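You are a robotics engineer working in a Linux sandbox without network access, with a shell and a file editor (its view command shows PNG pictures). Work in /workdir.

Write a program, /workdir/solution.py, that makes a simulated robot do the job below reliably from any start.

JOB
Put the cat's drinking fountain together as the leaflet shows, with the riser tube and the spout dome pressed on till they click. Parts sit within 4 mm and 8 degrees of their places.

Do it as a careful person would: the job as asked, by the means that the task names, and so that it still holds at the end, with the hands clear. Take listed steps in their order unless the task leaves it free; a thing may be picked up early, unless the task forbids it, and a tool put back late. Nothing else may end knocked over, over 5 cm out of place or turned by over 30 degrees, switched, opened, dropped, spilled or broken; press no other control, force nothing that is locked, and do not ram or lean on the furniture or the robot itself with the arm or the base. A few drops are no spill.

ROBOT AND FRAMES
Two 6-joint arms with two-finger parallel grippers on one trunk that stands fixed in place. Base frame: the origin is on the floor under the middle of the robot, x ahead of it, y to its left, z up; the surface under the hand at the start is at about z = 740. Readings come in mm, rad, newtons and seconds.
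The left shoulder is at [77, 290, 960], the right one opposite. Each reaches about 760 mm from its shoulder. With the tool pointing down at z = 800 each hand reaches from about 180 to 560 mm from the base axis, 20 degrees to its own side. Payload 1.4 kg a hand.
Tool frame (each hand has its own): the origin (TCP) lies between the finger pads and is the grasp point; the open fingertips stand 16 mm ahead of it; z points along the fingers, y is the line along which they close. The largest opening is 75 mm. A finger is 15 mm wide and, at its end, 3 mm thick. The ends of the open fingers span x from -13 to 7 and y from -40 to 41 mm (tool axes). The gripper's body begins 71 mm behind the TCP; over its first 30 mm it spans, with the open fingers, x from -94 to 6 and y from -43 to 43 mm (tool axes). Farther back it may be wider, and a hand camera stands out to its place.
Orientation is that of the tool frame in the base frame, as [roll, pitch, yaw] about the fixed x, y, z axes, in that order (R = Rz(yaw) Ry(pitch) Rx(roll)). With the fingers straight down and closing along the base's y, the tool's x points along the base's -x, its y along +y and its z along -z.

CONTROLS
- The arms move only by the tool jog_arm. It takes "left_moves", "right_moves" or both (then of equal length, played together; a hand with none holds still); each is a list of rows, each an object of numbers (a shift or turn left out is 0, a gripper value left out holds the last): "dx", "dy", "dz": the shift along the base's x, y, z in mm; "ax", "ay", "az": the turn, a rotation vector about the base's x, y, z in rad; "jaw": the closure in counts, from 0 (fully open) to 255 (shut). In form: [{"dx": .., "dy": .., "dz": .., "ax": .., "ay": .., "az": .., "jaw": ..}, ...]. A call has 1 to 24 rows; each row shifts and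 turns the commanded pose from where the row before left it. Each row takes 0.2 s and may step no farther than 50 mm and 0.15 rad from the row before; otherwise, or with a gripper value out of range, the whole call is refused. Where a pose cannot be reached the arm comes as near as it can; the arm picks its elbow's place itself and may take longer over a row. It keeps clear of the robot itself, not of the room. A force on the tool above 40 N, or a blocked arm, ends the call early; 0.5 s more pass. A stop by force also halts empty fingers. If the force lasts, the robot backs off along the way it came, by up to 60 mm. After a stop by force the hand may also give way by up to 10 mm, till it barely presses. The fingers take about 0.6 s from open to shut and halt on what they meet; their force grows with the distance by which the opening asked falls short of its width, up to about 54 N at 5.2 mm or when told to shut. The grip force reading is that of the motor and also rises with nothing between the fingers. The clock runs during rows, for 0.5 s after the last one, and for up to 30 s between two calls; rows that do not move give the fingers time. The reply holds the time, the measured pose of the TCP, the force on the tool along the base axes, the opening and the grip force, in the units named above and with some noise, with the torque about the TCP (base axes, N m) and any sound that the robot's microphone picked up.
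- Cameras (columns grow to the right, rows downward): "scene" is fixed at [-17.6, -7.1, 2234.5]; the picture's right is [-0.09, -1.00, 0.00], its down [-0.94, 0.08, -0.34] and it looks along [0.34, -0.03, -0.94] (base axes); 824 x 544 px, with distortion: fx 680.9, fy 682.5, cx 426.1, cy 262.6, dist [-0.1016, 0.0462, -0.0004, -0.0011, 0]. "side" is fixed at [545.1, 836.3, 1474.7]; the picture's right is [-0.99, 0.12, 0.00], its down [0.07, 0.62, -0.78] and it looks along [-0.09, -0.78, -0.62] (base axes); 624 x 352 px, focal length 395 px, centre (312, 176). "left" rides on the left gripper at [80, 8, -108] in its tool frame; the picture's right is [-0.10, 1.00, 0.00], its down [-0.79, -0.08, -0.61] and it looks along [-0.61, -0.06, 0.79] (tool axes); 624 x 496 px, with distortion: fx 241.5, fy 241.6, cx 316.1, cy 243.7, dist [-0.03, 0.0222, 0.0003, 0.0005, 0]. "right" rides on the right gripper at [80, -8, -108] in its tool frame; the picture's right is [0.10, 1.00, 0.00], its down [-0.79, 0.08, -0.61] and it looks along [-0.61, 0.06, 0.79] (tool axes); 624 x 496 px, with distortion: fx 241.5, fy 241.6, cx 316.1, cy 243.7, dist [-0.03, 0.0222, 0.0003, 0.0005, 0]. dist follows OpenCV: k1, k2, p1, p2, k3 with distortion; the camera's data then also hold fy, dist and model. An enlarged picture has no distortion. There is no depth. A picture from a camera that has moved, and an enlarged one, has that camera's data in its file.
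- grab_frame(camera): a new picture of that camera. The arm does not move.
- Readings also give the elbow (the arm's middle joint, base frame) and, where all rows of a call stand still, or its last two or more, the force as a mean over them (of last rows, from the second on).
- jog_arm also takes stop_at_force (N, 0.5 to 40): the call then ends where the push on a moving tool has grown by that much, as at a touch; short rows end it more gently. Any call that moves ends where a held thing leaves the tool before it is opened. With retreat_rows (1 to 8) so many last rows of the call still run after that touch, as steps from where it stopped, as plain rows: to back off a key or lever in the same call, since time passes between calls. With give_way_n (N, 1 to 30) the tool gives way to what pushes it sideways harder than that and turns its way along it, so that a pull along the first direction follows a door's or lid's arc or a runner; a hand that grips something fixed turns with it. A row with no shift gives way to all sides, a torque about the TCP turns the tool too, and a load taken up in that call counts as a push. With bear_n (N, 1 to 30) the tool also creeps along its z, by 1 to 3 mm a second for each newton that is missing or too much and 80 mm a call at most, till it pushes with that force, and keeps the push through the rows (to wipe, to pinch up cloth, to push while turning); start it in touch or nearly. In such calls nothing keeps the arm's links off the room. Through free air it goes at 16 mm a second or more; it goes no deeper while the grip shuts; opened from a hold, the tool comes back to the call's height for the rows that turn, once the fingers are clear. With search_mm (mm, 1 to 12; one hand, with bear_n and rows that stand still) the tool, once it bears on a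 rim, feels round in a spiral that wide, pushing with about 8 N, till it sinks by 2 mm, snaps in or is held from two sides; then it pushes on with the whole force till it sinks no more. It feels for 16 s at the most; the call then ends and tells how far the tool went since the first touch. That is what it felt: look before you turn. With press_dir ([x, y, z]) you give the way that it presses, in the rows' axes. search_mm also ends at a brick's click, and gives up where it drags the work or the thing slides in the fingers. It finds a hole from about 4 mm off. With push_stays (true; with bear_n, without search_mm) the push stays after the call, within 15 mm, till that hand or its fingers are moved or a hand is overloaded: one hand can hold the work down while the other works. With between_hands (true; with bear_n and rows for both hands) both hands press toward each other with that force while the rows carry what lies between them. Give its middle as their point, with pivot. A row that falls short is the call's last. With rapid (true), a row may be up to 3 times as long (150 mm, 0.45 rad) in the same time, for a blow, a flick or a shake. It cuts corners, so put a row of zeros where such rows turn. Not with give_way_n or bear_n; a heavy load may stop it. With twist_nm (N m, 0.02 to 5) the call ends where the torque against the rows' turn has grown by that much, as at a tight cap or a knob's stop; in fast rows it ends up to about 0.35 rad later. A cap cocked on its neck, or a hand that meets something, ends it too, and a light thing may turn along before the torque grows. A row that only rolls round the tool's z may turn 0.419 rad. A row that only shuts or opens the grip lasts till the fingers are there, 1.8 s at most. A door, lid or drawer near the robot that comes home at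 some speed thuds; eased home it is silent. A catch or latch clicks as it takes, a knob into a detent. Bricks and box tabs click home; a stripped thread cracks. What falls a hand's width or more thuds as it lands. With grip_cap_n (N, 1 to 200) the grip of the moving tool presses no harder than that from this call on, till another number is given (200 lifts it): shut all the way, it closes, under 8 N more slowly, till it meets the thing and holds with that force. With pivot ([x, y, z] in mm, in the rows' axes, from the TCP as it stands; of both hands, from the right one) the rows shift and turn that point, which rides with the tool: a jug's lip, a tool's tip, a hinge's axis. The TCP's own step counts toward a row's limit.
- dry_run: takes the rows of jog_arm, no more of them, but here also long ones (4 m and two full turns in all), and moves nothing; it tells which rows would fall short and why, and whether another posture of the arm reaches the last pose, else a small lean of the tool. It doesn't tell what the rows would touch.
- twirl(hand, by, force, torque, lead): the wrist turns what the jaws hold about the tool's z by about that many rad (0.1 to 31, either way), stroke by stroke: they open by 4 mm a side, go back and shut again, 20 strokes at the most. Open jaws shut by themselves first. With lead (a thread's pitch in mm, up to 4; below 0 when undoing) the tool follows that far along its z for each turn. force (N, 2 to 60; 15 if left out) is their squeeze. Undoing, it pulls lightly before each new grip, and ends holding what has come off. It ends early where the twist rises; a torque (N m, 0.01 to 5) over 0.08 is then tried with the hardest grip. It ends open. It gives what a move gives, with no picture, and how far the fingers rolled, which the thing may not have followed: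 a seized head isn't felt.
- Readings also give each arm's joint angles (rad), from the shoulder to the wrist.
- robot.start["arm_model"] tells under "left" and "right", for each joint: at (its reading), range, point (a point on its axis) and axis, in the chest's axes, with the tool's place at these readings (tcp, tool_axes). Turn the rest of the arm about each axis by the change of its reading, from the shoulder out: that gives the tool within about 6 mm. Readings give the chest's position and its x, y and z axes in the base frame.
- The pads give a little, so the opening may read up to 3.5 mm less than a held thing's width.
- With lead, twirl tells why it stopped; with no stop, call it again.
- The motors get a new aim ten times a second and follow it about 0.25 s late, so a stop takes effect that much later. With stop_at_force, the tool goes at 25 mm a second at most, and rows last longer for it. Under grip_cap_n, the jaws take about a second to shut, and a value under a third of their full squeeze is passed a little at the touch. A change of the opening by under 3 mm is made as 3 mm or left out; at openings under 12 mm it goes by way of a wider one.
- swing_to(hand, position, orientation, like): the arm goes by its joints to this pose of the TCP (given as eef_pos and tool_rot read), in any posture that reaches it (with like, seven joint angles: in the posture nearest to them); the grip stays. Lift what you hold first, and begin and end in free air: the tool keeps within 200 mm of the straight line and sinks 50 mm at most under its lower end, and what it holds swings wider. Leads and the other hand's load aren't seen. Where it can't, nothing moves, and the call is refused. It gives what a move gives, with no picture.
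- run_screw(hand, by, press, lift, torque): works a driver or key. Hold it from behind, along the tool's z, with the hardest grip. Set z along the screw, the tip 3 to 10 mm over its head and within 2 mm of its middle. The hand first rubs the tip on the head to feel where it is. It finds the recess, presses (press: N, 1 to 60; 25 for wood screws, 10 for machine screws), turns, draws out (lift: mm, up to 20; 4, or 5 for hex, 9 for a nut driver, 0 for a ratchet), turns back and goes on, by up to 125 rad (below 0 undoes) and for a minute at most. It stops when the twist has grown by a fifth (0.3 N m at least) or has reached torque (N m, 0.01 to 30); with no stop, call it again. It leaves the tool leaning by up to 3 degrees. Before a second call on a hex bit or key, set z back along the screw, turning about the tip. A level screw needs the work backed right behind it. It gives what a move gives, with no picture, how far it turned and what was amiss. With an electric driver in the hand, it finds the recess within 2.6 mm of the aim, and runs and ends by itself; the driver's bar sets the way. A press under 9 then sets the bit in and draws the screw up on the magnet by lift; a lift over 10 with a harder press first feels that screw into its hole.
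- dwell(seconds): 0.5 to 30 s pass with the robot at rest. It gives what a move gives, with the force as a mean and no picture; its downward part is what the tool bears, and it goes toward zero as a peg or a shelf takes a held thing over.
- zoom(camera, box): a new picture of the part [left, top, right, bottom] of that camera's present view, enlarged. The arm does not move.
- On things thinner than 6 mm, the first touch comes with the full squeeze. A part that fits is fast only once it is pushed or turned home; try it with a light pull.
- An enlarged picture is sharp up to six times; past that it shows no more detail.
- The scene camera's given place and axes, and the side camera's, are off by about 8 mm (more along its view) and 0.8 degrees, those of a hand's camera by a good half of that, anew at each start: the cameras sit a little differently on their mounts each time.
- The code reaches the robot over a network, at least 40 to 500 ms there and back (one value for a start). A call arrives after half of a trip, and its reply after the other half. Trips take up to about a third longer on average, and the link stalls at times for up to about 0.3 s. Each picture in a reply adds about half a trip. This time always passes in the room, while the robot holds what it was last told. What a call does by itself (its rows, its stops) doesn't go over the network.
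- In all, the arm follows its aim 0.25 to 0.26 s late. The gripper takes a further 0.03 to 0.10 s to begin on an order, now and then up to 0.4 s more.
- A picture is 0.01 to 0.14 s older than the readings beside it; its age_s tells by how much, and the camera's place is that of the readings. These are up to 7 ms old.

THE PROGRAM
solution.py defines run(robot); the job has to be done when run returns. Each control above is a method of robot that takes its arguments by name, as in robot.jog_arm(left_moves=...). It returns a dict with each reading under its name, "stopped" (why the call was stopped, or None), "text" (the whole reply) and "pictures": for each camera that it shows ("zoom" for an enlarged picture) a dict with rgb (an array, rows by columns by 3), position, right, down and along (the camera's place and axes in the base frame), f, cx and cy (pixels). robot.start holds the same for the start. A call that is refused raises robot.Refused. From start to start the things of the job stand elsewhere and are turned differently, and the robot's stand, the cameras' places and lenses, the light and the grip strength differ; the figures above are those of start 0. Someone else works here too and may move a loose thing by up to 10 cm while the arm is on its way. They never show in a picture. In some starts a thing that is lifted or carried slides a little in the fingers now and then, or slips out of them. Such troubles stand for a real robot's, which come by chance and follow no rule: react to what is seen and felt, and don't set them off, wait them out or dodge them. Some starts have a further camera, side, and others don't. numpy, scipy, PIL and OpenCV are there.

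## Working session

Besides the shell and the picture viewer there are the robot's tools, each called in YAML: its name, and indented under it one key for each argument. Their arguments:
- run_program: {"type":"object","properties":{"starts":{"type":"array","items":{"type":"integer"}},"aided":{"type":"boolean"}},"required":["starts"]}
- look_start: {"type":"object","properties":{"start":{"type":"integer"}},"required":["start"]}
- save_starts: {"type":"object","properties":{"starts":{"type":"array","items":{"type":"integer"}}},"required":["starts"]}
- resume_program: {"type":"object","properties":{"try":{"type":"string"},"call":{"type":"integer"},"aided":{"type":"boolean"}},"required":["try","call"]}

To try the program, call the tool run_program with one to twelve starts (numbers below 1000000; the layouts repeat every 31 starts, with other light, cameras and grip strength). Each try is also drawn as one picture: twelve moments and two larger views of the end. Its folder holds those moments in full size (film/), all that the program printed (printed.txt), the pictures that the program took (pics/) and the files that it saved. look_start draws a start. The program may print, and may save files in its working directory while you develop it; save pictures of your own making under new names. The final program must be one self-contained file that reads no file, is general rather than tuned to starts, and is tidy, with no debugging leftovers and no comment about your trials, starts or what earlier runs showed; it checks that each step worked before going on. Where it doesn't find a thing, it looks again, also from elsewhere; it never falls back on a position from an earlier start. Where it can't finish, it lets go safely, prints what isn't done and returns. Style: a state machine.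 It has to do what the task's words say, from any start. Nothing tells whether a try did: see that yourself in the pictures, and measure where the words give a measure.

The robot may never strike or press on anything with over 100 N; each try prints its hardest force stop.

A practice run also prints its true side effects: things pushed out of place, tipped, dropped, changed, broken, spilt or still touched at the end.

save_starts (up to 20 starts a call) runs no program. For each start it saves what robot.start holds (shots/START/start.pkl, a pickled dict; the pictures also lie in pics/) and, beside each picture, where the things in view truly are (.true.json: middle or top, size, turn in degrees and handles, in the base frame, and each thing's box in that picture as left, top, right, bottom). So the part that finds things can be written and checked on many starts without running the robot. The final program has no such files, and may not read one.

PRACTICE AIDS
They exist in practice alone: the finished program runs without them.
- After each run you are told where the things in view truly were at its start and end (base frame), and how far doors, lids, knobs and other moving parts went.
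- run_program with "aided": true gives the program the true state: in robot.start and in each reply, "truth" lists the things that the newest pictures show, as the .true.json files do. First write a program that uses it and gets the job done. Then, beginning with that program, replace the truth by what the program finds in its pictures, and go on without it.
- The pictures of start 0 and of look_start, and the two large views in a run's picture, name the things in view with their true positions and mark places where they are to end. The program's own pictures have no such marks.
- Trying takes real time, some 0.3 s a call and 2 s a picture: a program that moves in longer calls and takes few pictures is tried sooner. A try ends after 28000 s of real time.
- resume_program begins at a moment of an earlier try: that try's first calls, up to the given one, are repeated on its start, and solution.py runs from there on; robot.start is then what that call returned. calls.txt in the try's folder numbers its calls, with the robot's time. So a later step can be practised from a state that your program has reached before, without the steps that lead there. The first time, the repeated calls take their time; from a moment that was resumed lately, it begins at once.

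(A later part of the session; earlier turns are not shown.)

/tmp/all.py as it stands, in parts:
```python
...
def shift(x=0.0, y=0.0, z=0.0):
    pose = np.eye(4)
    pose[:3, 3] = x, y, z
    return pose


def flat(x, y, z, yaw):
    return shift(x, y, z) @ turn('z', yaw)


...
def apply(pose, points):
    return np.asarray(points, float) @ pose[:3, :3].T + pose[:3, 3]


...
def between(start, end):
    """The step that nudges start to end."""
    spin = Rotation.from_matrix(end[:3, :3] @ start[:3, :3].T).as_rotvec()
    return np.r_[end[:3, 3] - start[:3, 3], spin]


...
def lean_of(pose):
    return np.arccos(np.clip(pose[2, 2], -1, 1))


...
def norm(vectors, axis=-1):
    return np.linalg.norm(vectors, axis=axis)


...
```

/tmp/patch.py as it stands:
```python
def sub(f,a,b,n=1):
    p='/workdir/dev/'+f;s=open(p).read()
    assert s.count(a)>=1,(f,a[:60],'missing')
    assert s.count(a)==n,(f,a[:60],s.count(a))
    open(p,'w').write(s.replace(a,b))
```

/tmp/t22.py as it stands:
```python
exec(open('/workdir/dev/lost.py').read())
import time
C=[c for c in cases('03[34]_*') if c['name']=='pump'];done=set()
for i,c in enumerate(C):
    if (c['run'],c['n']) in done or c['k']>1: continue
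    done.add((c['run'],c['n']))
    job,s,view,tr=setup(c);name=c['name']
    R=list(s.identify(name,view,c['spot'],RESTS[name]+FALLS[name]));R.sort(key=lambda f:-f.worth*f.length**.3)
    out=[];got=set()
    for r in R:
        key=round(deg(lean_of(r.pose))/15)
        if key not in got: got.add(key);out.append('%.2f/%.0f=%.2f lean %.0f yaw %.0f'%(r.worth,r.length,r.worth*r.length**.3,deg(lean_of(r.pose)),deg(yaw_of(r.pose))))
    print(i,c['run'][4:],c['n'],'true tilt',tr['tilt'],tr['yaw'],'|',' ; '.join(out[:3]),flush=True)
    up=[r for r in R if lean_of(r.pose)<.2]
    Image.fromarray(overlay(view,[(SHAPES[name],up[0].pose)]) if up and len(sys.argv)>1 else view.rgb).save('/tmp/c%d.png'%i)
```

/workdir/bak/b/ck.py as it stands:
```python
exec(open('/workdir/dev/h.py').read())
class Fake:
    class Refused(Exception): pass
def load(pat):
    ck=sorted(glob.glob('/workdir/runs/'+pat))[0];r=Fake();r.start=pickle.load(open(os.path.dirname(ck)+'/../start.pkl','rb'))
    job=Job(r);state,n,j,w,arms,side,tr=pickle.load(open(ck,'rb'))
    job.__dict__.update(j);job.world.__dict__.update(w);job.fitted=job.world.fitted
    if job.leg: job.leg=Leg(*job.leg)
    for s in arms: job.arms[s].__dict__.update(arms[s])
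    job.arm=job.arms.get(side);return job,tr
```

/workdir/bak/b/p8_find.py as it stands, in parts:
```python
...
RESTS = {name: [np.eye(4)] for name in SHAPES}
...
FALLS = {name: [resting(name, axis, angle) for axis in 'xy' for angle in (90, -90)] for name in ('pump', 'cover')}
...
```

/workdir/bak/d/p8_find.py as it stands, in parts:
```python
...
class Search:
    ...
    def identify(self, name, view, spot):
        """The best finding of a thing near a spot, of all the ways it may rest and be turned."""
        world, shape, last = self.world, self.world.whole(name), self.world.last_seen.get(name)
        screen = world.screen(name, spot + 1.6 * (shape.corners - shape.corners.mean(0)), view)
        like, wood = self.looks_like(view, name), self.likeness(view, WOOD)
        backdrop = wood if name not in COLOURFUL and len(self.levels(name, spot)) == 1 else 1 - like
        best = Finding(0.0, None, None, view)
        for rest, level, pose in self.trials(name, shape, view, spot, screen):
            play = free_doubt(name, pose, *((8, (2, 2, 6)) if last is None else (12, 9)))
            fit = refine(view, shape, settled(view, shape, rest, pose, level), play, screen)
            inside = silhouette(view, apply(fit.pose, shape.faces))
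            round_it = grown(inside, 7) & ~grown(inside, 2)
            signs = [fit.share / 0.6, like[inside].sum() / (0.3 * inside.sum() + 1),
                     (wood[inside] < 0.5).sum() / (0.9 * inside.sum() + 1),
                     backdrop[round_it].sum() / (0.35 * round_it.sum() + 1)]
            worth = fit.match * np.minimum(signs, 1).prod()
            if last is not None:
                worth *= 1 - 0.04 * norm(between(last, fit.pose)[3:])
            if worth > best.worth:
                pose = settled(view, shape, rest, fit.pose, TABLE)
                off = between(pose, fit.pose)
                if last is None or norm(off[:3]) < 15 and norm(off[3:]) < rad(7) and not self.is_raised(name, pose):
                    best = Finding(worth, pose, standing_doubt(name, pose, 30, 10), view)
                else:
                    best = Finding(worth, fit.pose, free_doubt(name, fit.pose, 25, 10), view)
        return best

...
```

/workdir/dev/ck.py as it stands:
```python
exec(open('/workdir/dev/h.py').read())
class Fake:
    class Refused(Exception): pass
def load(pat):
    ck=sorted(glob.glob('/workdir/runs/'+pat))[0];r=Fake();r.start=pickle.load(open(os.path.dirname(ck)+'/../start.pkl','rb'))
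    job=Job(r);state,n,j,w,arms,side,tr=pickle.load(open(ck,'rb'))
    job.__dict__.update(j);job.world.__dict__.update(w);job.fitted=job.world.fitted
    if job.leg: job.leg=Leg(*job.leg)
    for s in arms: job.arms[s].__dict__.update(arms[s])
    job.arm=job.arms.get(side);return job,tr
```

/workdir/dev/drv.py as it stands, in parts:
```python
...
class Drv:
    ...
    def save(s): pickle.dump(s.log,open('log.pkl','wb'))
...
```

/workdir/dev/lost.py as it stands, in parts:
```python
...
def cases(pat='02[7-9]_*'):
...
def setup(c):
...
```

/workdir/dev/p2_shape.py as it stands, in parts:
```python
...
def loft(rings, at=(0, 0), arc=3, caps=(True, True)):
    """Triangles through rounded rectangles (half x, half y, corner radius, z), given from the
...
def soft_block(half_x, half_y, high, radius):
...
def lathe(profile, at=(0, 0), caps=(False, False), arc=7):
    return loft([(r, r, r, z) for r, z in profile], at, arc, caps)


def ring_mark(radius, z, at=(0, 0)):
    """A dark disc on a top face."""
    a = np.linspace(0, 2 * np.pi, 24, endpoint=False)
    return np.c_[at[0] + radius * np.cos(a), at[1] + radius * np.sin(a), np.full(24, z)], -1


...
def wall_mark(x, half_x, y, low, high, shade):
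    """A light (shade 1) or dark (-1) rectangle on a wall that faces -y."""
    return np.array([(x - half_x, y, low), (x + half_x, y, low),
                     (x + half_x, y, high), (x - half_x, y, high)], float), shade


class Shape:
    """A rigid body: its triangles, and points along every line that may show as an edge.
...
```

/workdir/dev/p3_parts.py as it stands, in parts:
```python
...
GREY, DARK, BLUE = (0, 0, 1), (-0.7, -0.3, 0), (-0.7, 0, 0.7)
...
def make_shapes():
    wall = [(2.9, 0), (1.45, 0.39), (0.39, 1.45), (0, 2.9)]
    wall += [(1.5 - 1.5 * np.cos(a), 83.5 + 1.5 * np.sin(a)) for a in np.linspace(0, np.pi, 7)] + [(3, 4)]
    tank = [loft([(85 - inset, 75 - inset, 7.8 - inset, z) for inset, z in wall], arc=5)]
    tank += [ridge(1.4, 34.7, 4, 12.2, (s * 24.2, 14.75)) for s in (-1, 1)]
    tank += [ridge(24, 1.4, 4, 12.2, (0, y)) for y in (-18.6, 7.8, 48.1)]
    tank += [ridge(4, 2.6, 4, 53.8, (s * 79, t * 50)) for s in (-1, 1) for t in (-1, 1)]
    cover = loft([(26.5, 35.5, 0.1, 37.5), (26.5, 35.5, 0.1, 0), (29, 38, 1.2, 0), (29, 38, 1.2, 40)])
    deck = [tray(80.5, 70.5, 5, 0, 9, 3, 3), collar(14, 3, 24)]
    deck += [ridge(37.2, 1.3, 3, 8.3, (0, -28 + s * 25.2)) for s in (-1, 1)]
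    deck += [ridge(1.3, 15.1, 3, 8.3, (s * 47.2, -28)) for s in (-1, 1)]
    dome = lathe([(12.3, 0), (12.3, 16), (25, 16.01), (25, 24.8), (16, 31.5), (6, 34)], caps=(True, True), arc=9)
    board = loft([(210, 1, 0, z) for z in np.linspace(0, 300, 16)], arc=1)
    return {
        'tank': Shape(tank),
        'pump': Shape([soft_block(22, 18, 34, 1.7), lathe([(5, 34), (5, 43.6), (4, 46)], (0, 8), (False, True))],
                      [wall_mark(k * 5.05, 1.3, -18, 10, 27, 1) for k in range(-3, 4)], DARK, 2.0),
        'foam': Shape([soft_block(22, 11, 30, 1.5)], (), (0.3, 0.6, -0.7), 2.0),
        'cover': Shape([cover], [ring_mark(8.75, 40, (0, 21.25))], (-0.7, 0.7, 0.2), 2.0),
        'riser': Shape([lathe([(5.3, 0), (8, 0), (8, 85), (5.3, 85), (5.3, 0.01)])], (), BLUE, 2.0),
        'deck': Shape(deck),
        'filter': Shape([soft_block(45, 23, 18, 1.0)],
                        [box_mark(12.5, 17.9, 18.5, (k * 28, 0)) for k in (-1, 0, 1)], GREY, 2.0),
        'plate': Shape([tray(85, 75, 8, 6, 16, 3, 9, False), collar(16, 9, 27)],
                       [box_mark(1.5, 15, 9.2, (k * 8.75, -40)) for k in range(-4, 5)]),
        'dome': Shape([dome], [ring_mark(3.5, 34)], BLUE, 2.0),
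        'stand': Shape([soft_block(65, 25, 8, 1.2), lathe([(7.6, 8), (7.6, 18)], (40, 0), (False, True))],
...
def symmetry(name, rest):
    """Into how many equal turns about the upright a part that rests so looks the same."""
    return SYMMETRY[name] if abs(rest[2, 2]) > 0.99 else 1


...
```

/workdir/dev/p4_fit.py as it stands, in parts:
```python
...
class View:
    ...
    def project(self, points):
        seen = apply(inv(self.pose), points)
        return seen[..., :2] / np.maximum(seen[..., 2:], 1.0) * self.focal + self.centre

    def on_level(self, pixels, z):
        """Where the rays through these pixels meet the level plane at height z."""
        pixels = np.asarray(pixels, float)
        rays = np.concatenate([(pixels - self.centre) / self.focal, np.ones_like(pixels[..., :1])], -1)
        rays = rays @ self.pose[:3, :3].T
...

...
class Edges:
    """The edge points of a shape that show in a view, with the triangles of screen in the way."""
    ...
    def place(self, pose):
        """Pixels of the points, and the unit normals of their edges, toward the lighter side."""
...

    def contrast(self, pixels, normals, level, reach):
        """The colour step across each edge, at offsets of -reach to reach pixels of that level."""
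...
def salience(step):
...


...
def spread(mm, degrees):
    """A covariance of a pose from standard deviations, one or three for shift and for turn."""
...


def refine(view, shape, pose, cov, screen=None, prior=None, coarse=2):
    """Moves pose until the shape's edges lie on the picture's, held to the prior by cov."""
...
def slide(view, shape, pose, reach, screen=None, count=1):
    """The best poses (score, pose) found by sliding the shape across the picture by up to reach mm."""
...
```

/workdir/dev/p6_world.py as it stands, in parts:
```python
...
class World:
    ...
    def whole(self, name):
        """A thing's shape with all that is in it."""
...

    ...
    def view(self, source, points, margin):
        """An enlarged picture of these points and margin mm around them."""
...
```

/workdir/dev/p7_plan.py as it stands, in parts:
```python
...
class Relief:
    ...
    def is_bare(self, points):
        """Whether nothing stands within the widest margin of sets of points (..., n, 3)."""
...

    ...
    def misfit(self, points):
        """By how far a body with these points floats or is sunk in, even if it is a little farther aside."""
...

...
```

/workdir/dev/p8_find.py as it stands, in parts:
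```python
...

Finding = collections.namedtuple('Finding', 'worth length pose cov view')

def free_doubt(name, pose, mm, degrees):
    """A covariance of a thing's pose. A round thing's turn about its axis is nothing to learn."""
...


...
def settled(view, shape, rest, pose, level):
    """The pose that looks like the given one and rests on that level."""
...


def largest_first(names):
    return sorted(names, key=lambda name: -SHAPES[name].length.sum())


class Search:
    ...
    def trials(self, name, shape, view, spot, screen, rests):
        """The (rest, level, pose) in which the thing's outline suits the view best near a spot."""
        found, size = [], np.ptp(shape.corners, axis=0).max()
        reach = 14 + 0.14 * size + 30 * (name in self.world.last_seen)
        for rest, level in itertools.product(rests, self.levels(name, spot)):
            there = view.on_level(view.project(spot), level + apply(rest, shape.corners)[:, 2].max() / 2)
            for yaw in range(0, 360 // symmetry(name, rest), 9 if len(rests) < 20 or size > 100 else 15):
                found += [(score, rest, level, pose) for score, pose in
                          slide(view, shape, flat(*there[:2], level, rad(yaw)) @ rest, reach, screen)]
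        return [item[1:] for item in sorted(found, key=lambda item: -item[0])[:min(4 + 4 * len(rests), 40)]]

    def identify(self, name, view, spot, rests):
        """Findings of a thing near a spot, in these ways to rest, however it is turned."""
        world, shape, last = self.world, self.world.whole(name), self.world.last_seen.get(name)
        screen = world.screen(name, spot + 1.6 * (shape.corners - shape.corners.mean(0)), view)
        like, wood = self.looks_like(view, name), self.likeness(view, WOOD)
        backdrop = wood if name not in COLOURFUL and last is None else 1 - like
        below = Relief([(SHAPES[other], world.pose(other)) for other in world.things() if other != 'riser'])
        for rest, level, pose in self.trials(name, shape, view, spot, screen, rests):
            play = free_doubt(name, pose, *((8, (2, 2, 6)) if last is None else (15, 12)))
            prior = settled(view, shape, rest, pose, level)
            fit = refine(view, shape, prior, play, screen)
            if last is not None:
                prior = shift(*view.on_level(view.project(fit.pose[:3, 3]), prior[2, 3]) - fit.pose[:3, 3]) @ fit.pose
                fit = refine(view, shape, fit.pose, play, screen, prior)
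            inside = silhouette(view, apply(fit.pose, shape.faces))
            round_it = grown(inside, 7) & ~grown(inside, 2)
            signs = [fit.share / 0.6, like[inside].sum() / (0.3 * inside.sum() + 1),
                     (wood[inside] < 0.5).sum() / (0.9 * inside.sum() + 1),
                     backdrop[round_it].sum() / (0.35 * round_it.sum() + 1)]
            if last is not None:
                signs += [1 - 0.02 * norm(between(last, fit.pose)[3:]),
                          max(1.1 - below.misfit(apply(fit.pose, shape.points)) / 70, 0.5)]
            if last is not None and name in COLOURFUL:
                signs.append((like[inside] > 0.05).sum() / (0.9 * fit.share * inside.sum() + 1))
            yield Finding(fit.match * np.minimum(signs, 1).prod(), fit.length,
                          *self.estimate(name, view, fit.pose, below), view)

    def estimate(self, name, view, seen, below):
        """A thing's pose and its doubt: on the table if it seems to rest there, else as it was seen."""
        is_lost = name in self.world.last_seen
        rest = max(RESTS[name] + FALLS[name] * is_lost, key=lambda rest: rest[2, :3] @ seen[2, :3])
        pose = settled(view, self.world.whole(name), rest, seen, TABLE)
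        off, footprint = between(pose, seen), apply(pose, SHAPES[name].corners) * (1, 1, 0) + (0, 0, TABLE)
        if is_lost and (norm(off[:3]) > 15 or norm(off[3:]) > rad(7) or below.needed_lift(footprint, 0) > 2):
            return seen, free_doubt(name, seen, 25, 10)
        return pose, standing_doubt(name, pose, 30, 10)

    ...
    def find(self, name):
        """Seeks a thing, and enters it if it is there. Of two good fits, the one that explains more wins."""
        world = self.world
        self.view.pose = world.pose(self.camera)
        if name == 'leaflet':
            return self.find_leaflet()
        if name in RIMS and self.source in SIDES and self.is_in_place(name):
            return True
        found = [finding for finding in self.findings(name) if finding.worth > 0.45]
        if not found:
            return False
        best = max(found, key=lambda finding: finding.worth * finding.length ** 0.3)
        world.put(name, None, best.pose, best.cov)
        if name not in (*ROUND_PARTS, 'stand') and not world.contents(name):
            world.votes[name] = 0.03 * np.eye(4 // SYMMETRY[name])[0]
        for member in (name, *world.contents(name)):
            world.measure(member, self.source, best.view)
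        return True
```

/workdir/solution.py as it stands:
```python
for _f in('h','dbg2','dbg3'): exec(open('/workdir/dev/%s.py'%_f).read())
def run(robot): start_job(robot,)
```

View /tmp/m.png

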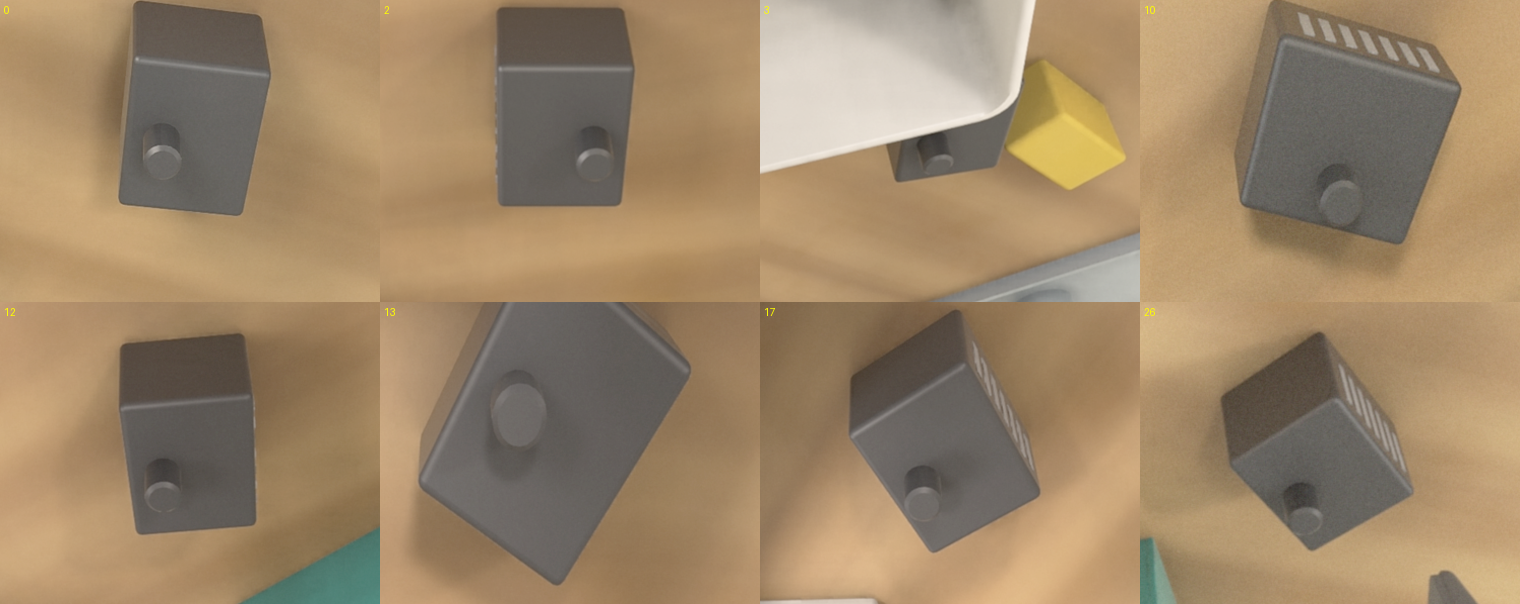

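```bash
cd /workdir; cat > /tmp/t23.py <<'P'
exec(open('/workdir/dev/lost.py').read())
C=[c for c in cases('03[34]_*') if c['name']=='pump'];W=Image.new('RGB',(3*500,2*400))
for k,i in enumerate([10,17,26,0,2,13]):
    c=C[i];job,s,view,tr=setup(c);name='pump';sh=SHAPES[name]
    p=view.on_level(view.project(c['spot']),757);best=None
    for sc,pose in slide(view,sh,flat(*p[:2],740,rad(tr['yaw'])),30,None,3):
        f=refine(view,sh,pose,spread(10,3))
        if best is None or f.match>best.match: best=f
    f=best;e=Edges(view,sh,f.pose);pix,nor=e.place(f.pose);scale=view.focal/norm(f.pose[:3,3]-view.eye)
    out=[]
    for lev in(0,1):
        step=e.contrast(pix,nor,lev,4);near=step[:,3:6].max(1);m=salience(near)*(near>=np.maximum(step[:,2],step[:,6]))
        g=sh.shade[e.index]!=0;nz=e.points[:,2]>34.5;o=e.outline&~nz;r=~g&~nz&~o
        out.append([('%.2f'%np.average(m[q],weights=e.weight[q]) if q.any() else '-') for q in(o,r,nz,g)])
    print(i,'%.2f'%f.match,'scale %.1f'%scale,'outline,inner,nozzle,grille',out,f.pose[:3,3].round(1),deg(lean_of(f.pose)).round(1))
    lo=pix.min(0)-15;d=(pix.max(0)-lo+15).max();im=Image.fromarray(((view.rgb/255.)**.6*255).astype('u1')).transform((400,400),Image.EXTENT,(lo[0],lo[1],lo[0]+d,lo[1]+d),Image.BICUBIC)
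    from PIL import ImageDraw
    D=ImageDraw.Draw(im)
    for (u,v),mm in zip((pix+.5-lo)*400/d,m): D.ellipse((u-1,v-1,u+1,v+1),fill=(int(255*(1-mm)),int(255*mm),0))
    W.paste(im,(k%3*500,k//3*400))
W.save('/tmp/m.png')
P
OMP_NUM_THREADS=1 python /tmp/t23.py | grep -v " see "
```

```text
10 0.74 scale 3.1 outline,inner,nozzle,grille [['0.88', '0.59', '0.09', '0.86'], ['0.90', '0.60', '0.17', '0.91']] [333.7  32.3 740.7] 0.6
17 0.65 scale 3.1 outline,inner,nozzle,grille [['0.78', '0.45', '0.17', '0.72'], ['0.80', '0.53', '0.10', '0.43']] [256.8 248.9 740.2] 0.7
26 0.69 scale 3.1 outline,inner,nozzle,grille [['0.84', '0.62', '0.13', '0.70'], ['0.89', '0.62', '0.29', '0.42']] [426.6 246.2 739.5] 1.0
0 0.64 scale 3.1 outline,inner,nozzle,grille [['0.83', '0.46', '0.14', '-'], ['0.93', '0.55', '0.11', '-']] [327.4 233.7 739.2] 2.4
2 0.55 scale 3.1 outline,inner,nozzle,grille [['0.90', '0.48', '0.09', '0.39'], ['0.93', '0.56', '0.11', '0.52']] [294.1 191.3 739.3] 0.3
13 0.55 scale 3.5 outline,inner,nozzle,grille [['0.72', '0.50', '0.08', '-'], ['0.77', '0.61', '0.20', '-']] [258.1 247.2 738.5] 1.8
```

View /tmp/m.png

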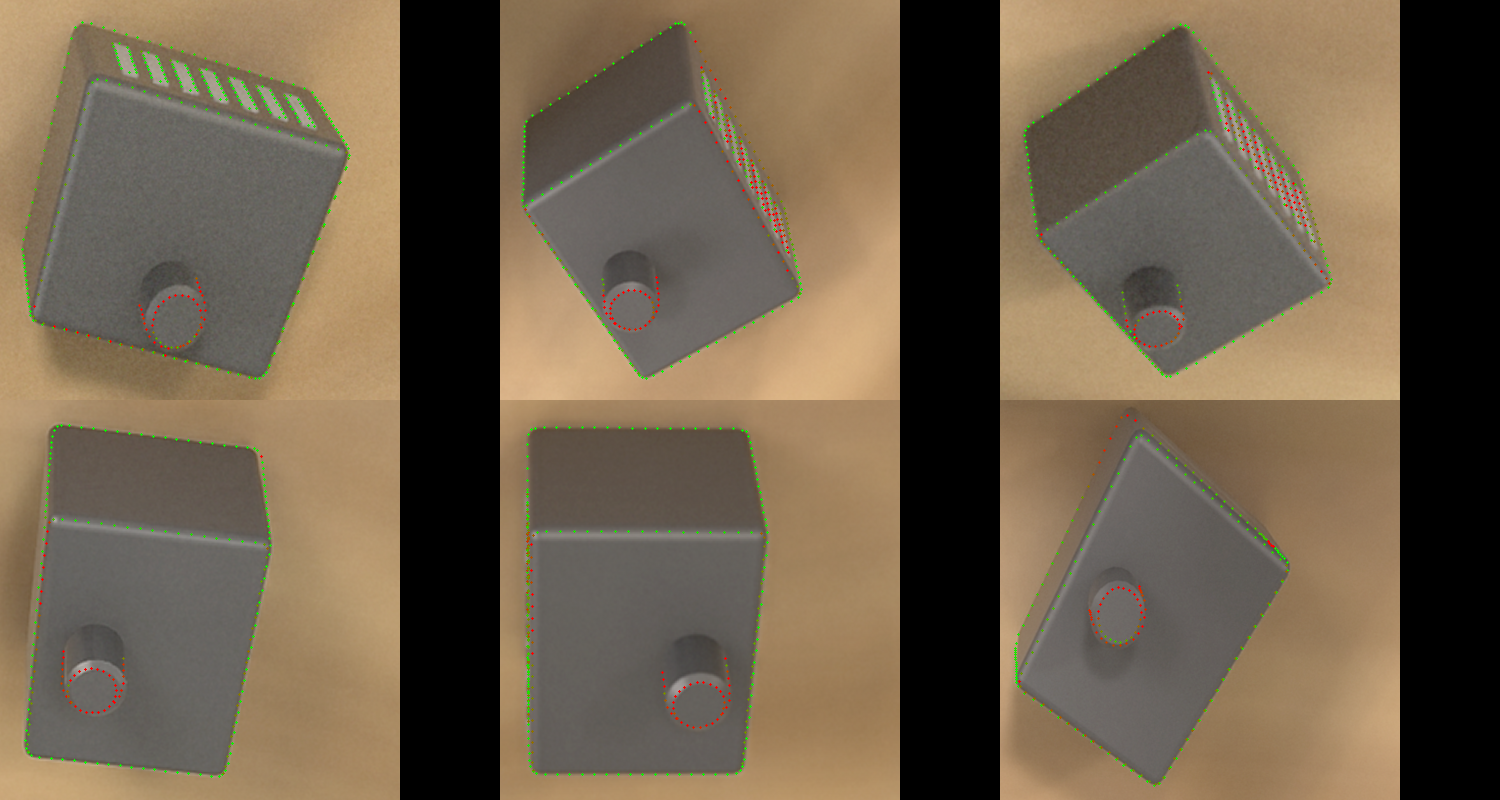

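```bash
cd /workdir; sed -n 44,59p dev/p2_shape.py; cat > /tmp/p3.py <<'P'
exec(open('/tmp/patch.py').read())
sub('p8_find.py','''            for yaw in range(0, 360 // symmetry(name, rest), 9 if len(rests) < 20 or size > 100 else 15):
                found += [(score, rest, level, pose) for score, pose in
                          slide(view, shape, flat(*there[:2], level, rad(yaw)) @ rest, reach, screen)]
''','''            yaws = range(0, 360 // symmetry(name, rest), 9 if len(rests) < 20 or size > 100 else 15)
            turns = [best for yaw in yaws
                     for best in slide(view, shape, flat(*there[:2], level, rad(yaw)) @ rest, reach, screen)]
            found += [(score, rest, level, pose) for k, (score, pose) in enumerate(turns)
                      if score >= max(turns[k - 1][0], turns[(k + 1) % len(turns)][0])]
''')
sub('p8_find.py',"'worth length pose cov view'","'worth rank pose cov view'")
sub('p8_find.py','''            if last is not None:
                signs += [1 - 0.02 * norm(between(last, fit.pose)[3:]),
                          max(1.1 - below.misfit(apply(fit.pose, shape.points)) / 70, 0.5)]
''','''            rank = fit.length ** 0.3
            if last is not None:
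                points, is_askew = apply(fit.pose, shape.points), nearest_rest(name, fit.pose)[0] > rad(10)
                signs += [max(1.1 - below.misfit(points) / 70, 0.5), 0.6 if is_askew and below.is_bare(points) else 1]
                tipped = np.arccos(np.clip(last[2, :3] @ fit.pose[2, :3], -1, 1))
                rank *= (1 - 0.12 * is_askew) * (1 - 0.04 * tipped - 0.02 * norm(between(last, fit.pose)[3:]))
''')
sub('p8_find.py','''            yield Finding(fit.match * np.minimum(signs, 1).prod(), fit.length,
                          *self.estimate(name, view, fit.pose, below), view)
''','''            worth = fit.match * np.minimum(signs, 1).prod()
            yield Finding(worth, worth * rank, *self.estimate(name, view, fit.pose, below), view)
''')
sub('p8_find.py','''        rest = max(RESTS[name] + FALLS[name] * is_lost, key=lambda rest: rest[2, :3] @ seen[2, :3])
        pose = settled(view, self.world.whole(name), rest, seen, TABLE)
''','''        pose = settled(view, self.world.whole(name), nearest_rest(name, seen)[1], seen, TABLE)
''')
sub('p8_find.py','''def largest_first(names):''','''def nearest_rest(name, pose):
    """By what angle a pose is tipped from the nearest way in which the thing rests on a level, and that way."""
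    rest = max(RESTS[name] + FALLS[name], key=lambda rest: rest[2, :3] @ pose[2, :3])
    return np.arccos(min(rest[2, :3] @ pose[2, :3], 1)), rest


def largest_first(names):''')
sub('p8_find.py',"key=lambda finding: finding.worth * finding.length ** 0.3","key=lambda finding: finding.rank")
sub('dbg3.py',"f.worth*f.length**.3","f.rank")
P
python /tmp/p3.py; sed -i 's/f.worth\*f.length\*\*.3/f.rank/g; s/r.worth\*r.length\*\*.3/r.rank/; s/r.length/r.rank/' /tmp/t22.py /tmp/t11.py; OMP_NUM_THREADS=1 python /tmp/t22.py | grep -v " see "
```

```text
def lathe(profile, at=(0, 0), caps=(False, False), arc=7):
    return loft([(r, r, r, z) for r, z in profile], at, arc, caps)


def ring_mark(radius, z, at=(0, 0)):
    """A dark disc on a top face."""
    a = np.linspace(0, 2 * np.pi, 24, endpoint=False)
    return np.c_[at[0] + radius * np.cos(a), at[1] + radius * np.sin(a), np.full(24, z)], -1


def box_mark(half_x, half_y, z, at=(0, 0)):
    """A dark rectangle on a top face."""
    signs = np.array([(1, 1), (-1, 1), (-1, -1), (1, -1)])
    return np.c_[signs * (half_x, half_y) + at, np.full(4, z)], -1


0 start50 85 true tilt 0 -167.0 | 0.59/4=3.90 lean 0 yaw 14 ; 0.51/3=2.76 lean 90 yaw -166 ; 0.45/2=1.84 lean 179 yaw -14
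1 start50 143 true tilt 151 3.0 | 0.86/4=3.84 lean 152 yaw 3 ; 0.34/2=1.79 lean 90 yaw 93 ; 0.28/2=1.59 lean 5 yaw 93
2 start68 92 true tilt 0 -12.0 | 0.55/4=3.88 lean 0 yaw -12 ; 0.54/3=2.84 lean 88 yaw 71 ; 0.44/2=1.83 lean 180 yaw -57
3 start68 158 true tilt 0 -141.0 | 0.43/2=1.92 lean 0 yaw -142 ; 0.50/2=1.76 lean 102 yaw 153 ; 0.45/2=1.62 lean 162 yaw -100
9 start68 210 true tilt 151 163.0 | 0.72/3=3.36 lean 152 yaw 162 ; 0.38/2=1.75 lean 29 yaw -18 ; 0.26/2=1.56 lean 8 yaw 153
10 start69 115 true tilt 0 -135.0 | 0.74/5=5.29 lean 0 yaw -135 ; 0.52/3=2.77 lean 90 yaw 46 ; 0.44/2=2.41 lean 99 yaw -135
11 start69 164 true tilt 151 -145.0 | 0.76/3=3.15 lean 152 yaw -145 ; 0.41/2=1.63 lean 29 yaw 35 ; 0.29/2=1.61 lean 92 yaw -30
12 start71 135 true tilt 0 153.0 | 0.72/4=4.28 lean 0 yaw 152 ; 0.60/3=3.15 lean 89 yaw 69 ; 0.48/2=1.96 lean 180 yaw -75
13 start71 143 true tilt 0 152.0 | 0.55/3=3.41 lean 0 yaw 151 ; 0.46/2=2.49 lean 90 yaw 151 ; 0.41/2=1.96 lean 159 yaw 142
17 start71 184 true tilt 0 153.0 | 0.55/3=2.92 lean 90 yaw -29 ; 0.46/3=2.65 lean 0 yaw 150 ; 0.30/2=1.60 lean 105 yaw 139
26 start78 69 true tilt 0 -127.0 | 0.69/5=4.84 lean 0 yaw -126 ; 0.52/3=2.68 lean 90 yaw 55 ; 0.37/2=2.05 lean 147 yaw 173
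27 start78 114 true tilt 151 162.0 | 0.82/4=3.65 lean 152 yaw 163 ; 0.32/2=1.69 lean 83 yaw 76 ; 0.28/2=1.61 lean 0 yaw 73
```

```bash
cd /workdir; cat > /tmp/p4.py <<'P'
exec(open('/tmp/patch.py').read())
sub('p2_shape.py','''def ring_mark(radius, z, at=(0, 0)):
    """A dark disc on a top face."""
    a = np.linspace(0, 2 * np.pi, 24, endpoint=False)
    return np.c_[at[0] + radius * np.cos(a), at[1] + radius * np.sin(a), np.full(24, z)], -1
''','''def ring_mark(radius, z, at=(0, 0), shade=-1):
    """A light (shade 1) or dark (-1) disc on a top face."""
    a = np.linspace(0, 2 * np.pi, 24, endpoint=False)
    return np.c_[at[0] + radius * np.cos(a), at[1] + radius * np.sin(a), np.full(24, z)], shade
''')
sub('p3_parts.py','''                      [wall_mark(k * 5.05, 1.3, -18, 10, 27, 1) for k in range(-3, 4)], DARK, 2.0),
''','''                      [wall_mark(k * 5.05, 1.3, -18, 10, 27, 1) for k in range(-3, 4)]
                      + [ring_mark(5.05, 34.05, (0, 8)), ring_mark(5.05, 43.6, (0, 8), 1)], DARK, 2.0),
''')
P
python /tmp/p4.py; OMP_NUM_THREADS=1 python /tmp/t23.py | grep -v " see "
```

```text
10 0.71 scale 3.1 outline,inner,nozzle,grille [['0.88', '0.60', '0.15', '0.78'], ['0.90', '0.60', '0.32', '0.86']] [333.6  32.3 740.7] 0.7
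17 0.63 scale 3.1 outline,inner,nozzle,grille [['0.79', '0.43', '0.17', '0.67'], ['0.80', '0.52', '0.21', '0.44']] [256.9 249.  740.2] 0.7
26 0.67 scale 3.1 outline,inner,nozzle,grille [['0.85', '0.62', '0.13', '0.66'], ['0.89', '0.62', '0.27', '0.42']] [426.6 246.2 739.5] 1.0
0 0.59 scale 3.1 outline,inner,nozzle,grille [['0.83', '0.44', '0.18', '0.36'], ['0.94', '0.57', '0.21', '0.47']] [327.6 233.7 738.9] 2.1
2 0.54 scale 3.1 outline,inner,nozzle,grille [['0.90', '0.47', '0.11', '0.38'], ['0.93', '0.56', '0.24', '0.53']] [294.1 191.3 739.3] 0.4
13 0.52 scale 3.5 outline,inner,nozzle,grille [['0.72', '0.50', '0.11', '0.18'], ['0.76', '0.62', '0.31', '0.42']] [258.1 247.2 738.5] 1.8
```

View /tmp/m.png

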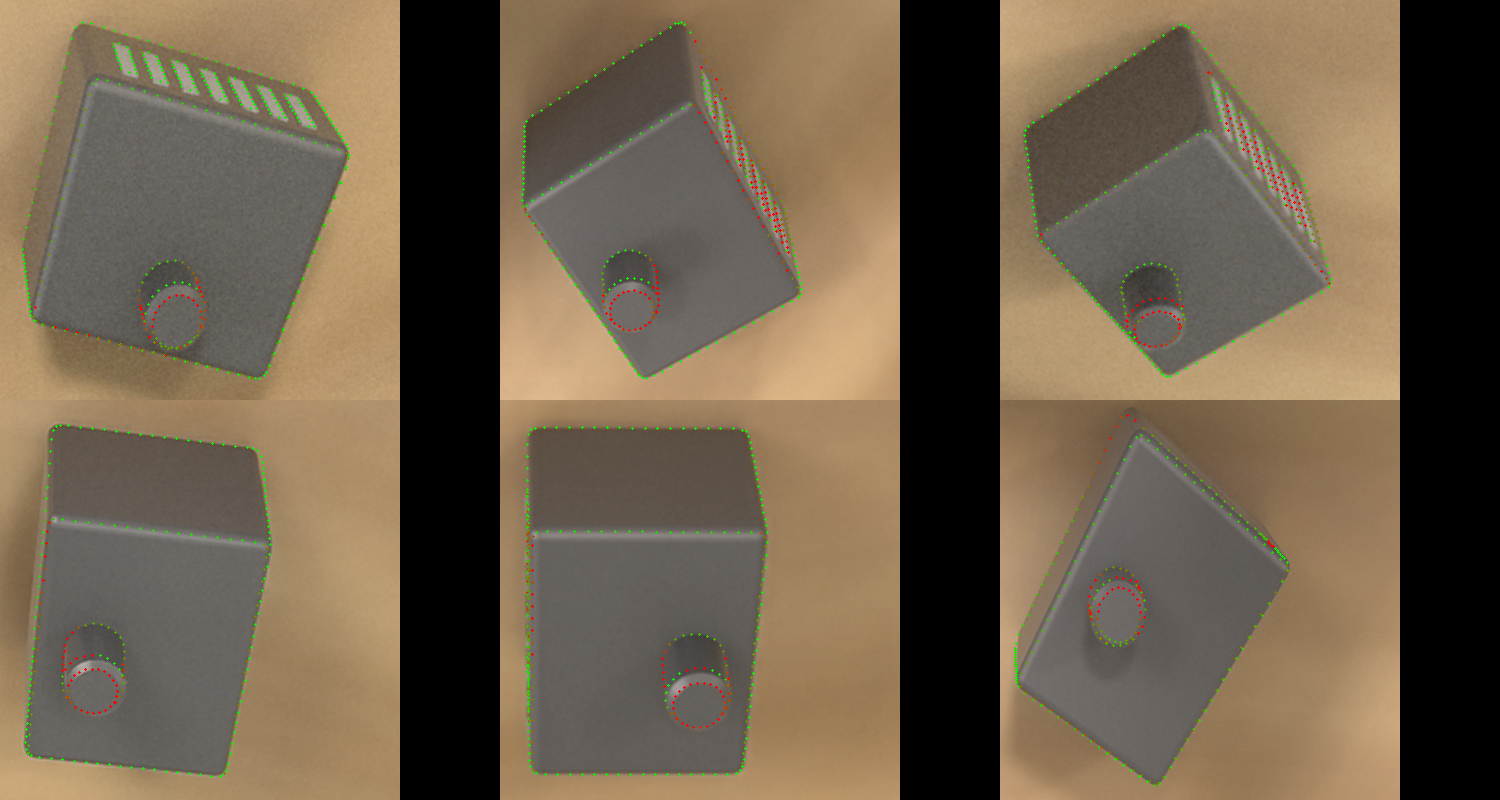

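```bash
cd /workdir; cat > /tmp/p5.py <<'P'
exec(open('/tmp/patch.py').read())
sub('p3_parts.py','''        'pump': Shape([soft_block(22, 18, 34, 1.7), lathe([(5, 34), (5, 43.6), (4, 46)], (0, 8), (False, True))],
                      [wall_mark(k * 5.05, 1.3, -18, 10, 27, 1) for k in range(-3, 4)]
                      + [ring_mark(5.05, 34.05, (0, 8)), ring_mark(5.05, 43.6, (0, 8), 1)], DARK, 2.0),
''','''        'pump': Shape([soft_block(22, 18, 34, 1.7), nozzle],
                      [wall_mark(k * 5.05, 1.3, -18, 10, 27, 1) for k in range(-3, 4)]
                      + [ring_mark(5.05, 34.05, (0, 8)), ring_mark(5, 44.2, (0, 8), 1)], DARK, 2.0),
''')
sub('p3_parts.py','''    cover = loft([(26.5''','''    nozzle = lathe([(5, 34), (5, 43.6), (4.6, 45), (3.9, 45.75), (3, 46)], (0, 8), (False, True))
    cover = loft([(26.5''')
sub('p8_find.py','''            play = free_doubt(name, pose, *((8, (2, 2, 6)) if last is None else (15, 12)))
            prior = settled(view, shape, rest, pose, level)
            fit = refine(view, shape, prior, play, screen)
            if last is not None:
                prior = shift(*view.on_level(view.project(fit.pose[:3, 3]), prior[2, 3]) - fit.pose[:3, 3]) @ fit.pose
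                fit = refine(view, shape, fit.pose, play, screen, prior)
''','''            tight, loose = free_doubt(name, pose, 8, (2, 2, 6)), free_doubt(name, pose, 15, 12)
            prior = settled(view, shape, rest, pose, level)
            fit = refine(view, shape, prior, tight if nearest_rest(name, rest)[0] < 0.01 else loose, screen)
            if last is not None:
                prior = shift(*view.on_level(view.project(fit.pose[:3, 3]), prior[2, 3]) - fit.pose[:3, 3]) @ fit.pose
                fit = max(fit, refine(view, shape, fit.pose, loose, screen, prior), key=lambda fit: fit.match)
''')
P
python /tmp/p5.py; OMP_NUM_THREADS=1 python /tmp/t23.py | grep -v " see " & OMP_NUM_THREADS=1 python /tmp/t22.py | grep -v " see " > /tmp/o22; wait; cat /tmp/o22
```

```text
10 0.74 scale 3.1 outline,inner,nozzle,grille [['0.88', '0.60', '0.24', '0.80'], ['0.90', '0.59', '0.32', '0.86']] [333.6  32.3 740.7] 0.7
17 0.65 scale 3.1 outline,inner,nozzle,grille [['0.79', '0.43', '0.29', '0.69'], ['0.80', '0.52', '0.24', '0.44']] [256.8 249.  740.2] 0.8
26 0.68 scale 3.1 outline,inner,nozzle,grille [['0.84', '0.62', '0.14', '0.65'], ['0.89', '0.62', '0.39', '0.43']] [426.5 246.2 739.6] 1.0
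0 0.61 scale 3.1 outline,inner,nozzle,grille [['0.83', '0.44', '0.22', '0.38'], ['0.94', '0.57', '0.36', '0.62']] [327.5 233.7 739. ] 2.1
2 0.56 scale 3.1 outline,inner,nozzle,grille [['0.90', '0.48', '0.28', '0.41'], ['0.93', '0.56', '0.34', '0.54']] [294.1 191.3 739.4] 0.4
13 0.54 scale 3.5 outline,inner,nozzle,grille [['0.72', '0.50', '0.15', '0.23'], ['0.76', '0.61', '0.35', '0.48']] [258.1 247.2 738.5] 1.8
0 start50 85 true tilt 0 -167.0 | 0.64/4=3.88 lean 0 yaw -166 ; 0.61/3=3.17 lean 90 yaw -166 ; 0.36/2=1.83 lean 108 yaw 18
1 start50 143 true tilt 151 3.0 | 0.87/4=3.85 lean 152 yaw 3 ; 0.30/2=1.97 lean 0 yaw 3 ; 0.33/2=1.75 lean 90 yaw 92
2 start68 92 true tilt 0 -12.0 | 0.66/4=4.03 lean 0 yaw -12 ; 0.61/3=3.20 lean 90 yaw -12 ; 0.44/2=1.81 lean 180 yaw -84
3 start68 158 true tilt 0 -141.0 | 0.46/2=2.11 lean 0 yaw -141 ; 0.50/2=1.83 lean 156 yaw -82 ; 0.46/2=1.69 lean 102 yaw 153
9 start68 210 true tilt 151 163.0 | 0.73/3=3.37 lean 152 yaw 162 ; 0.31/2=1.93 lean 90 yaw -26 ; 0.35/2=1.66 lean 29 yaw -18
10 start69 115 true tilt 0 -135.0 | 0.74/5=5.36 lean 0 yaw -135 ; 0.52/3=2.78 lean 90 yaw 46 ; 0.34/2=1.56 lean 154 yaw 98
11 start69 164 true tilt 151 -145.0 | 0.79/3=3.25 lean 152 yaw -145 ; 0.27/2=1.56 lean 89 yaw -45 ; 0.36/1=1.31 lean 114 yaw 29
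12 start71 135 true tilt 0 153.0 | 0.71/4=4.28 lean 0 yaw 152 ; 0.64/3=3.36 lean 90 yaw 62 ; 0.47/2=1.94 lean 180 yaw -61
13 start71 143 true tilt 0 152.0 | 0.55/3=3.44 lean 0 yaw 151 ; 0.46/2=2.49 lean 90 yaw 151 ; 0.41/2=1.93 lean 159 yaw 142
17 start71 184 true tilt 0 153.0 | 0.65/4=3.75 lean 0 yaw 151 ; 0.56/3=2.99 lean 90 yaw -29 ; 0.41/2=2.11 lean 145 yaw 34
26 start78 69 true tilt 0 -127.0 | 0.69/5=4.86 lean 0 yaw -126 ; 0.52/3=2.66 lean 90 yaw 55 ; 0.47/2=2.32 lean 98 yaw 45
27 start78 114 true tilt 151 162.0 | 0.83/4=3.71 lean 152 yaw 163 ; 0.32/2=1.66 lean 90 yaw 73 ; 0.28/2=1.63 lean 0 yaw 72
```

```bash
cd /workdir; ls dev; cat dev/build.sh; cat dev/stub.sh; wc -l dev/p*.py
```

```text
__pycache__
build.sh
bundle.py
bundle2.py
ck.py
dbg.py
dbg2.py
dbg3.py
drv.py
e1.py
e2.py
fing.py
fing2.py
h.py
k0.py
kin.py
know.py
lay.py
lost.py
mont.py
off.py
ov.py
p1_geom.py
p2_shape.py
p3_parts.py
p4_fit.py
p5_arm.py
p6_world.py
p7_plan.py
p8_find.py
p9_job.py
plot.py
stub.sh
sum.sh
#!/bin/bash
# concatenates the parts into solution.py
cd /workdir
python - <<'P'
import glob
head='''"""Puts the cat's drinking fountain together: pump, foam, cover, riser, deck, filter, plate, dome.

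The parts are found by colour and outline, and followed with the hands' cameras in a Kalman filter
that also learns the arms' errors. A planner picks hands, grips and stops on the table, and the
state machine Job carries each part to the tank, fits it, checks it, and recovers from setbacks.
"""
'''
body='\n\n\n'.join(open(f).read().strip('\n') for f in sorted(glob.glob('dev/p[0-9]_*.py')))
open('solution.py','w').write(head+body+'\n\n\ndef run(robot):\n    Job(robot).run()\n')
P
python -m pyflakes solution.py 2>/dev/null; python -c "import ast;ast.parse(open('solution.py').read())"; wc -l solution.py; awk 'length>120' solution.py | wc -l
#!/bin/bash
# dev stub: arguments go to start_job
printf "for _f in('h','dbg2','dbg3'): exec(open('/workdir/dev/%%s.py'%%_f).read())\ndef run(robot): start_job(robot,$1)\n" > /workdir/solution.py; cat /workdir/solution.py
    77 dev/p1_geom.py
   148 dev/p2_shape.py
   126 dev/p3_parts.py
   227 dev/p4_fit.py
   217 dev/p5_arm.py
   239 dev/p6_world.py
   479 dev/p7_plan.py
   275 dev/p8_find.py
   485 dev/p9_job.py
    13 dev/plot.py
  2286 total
```

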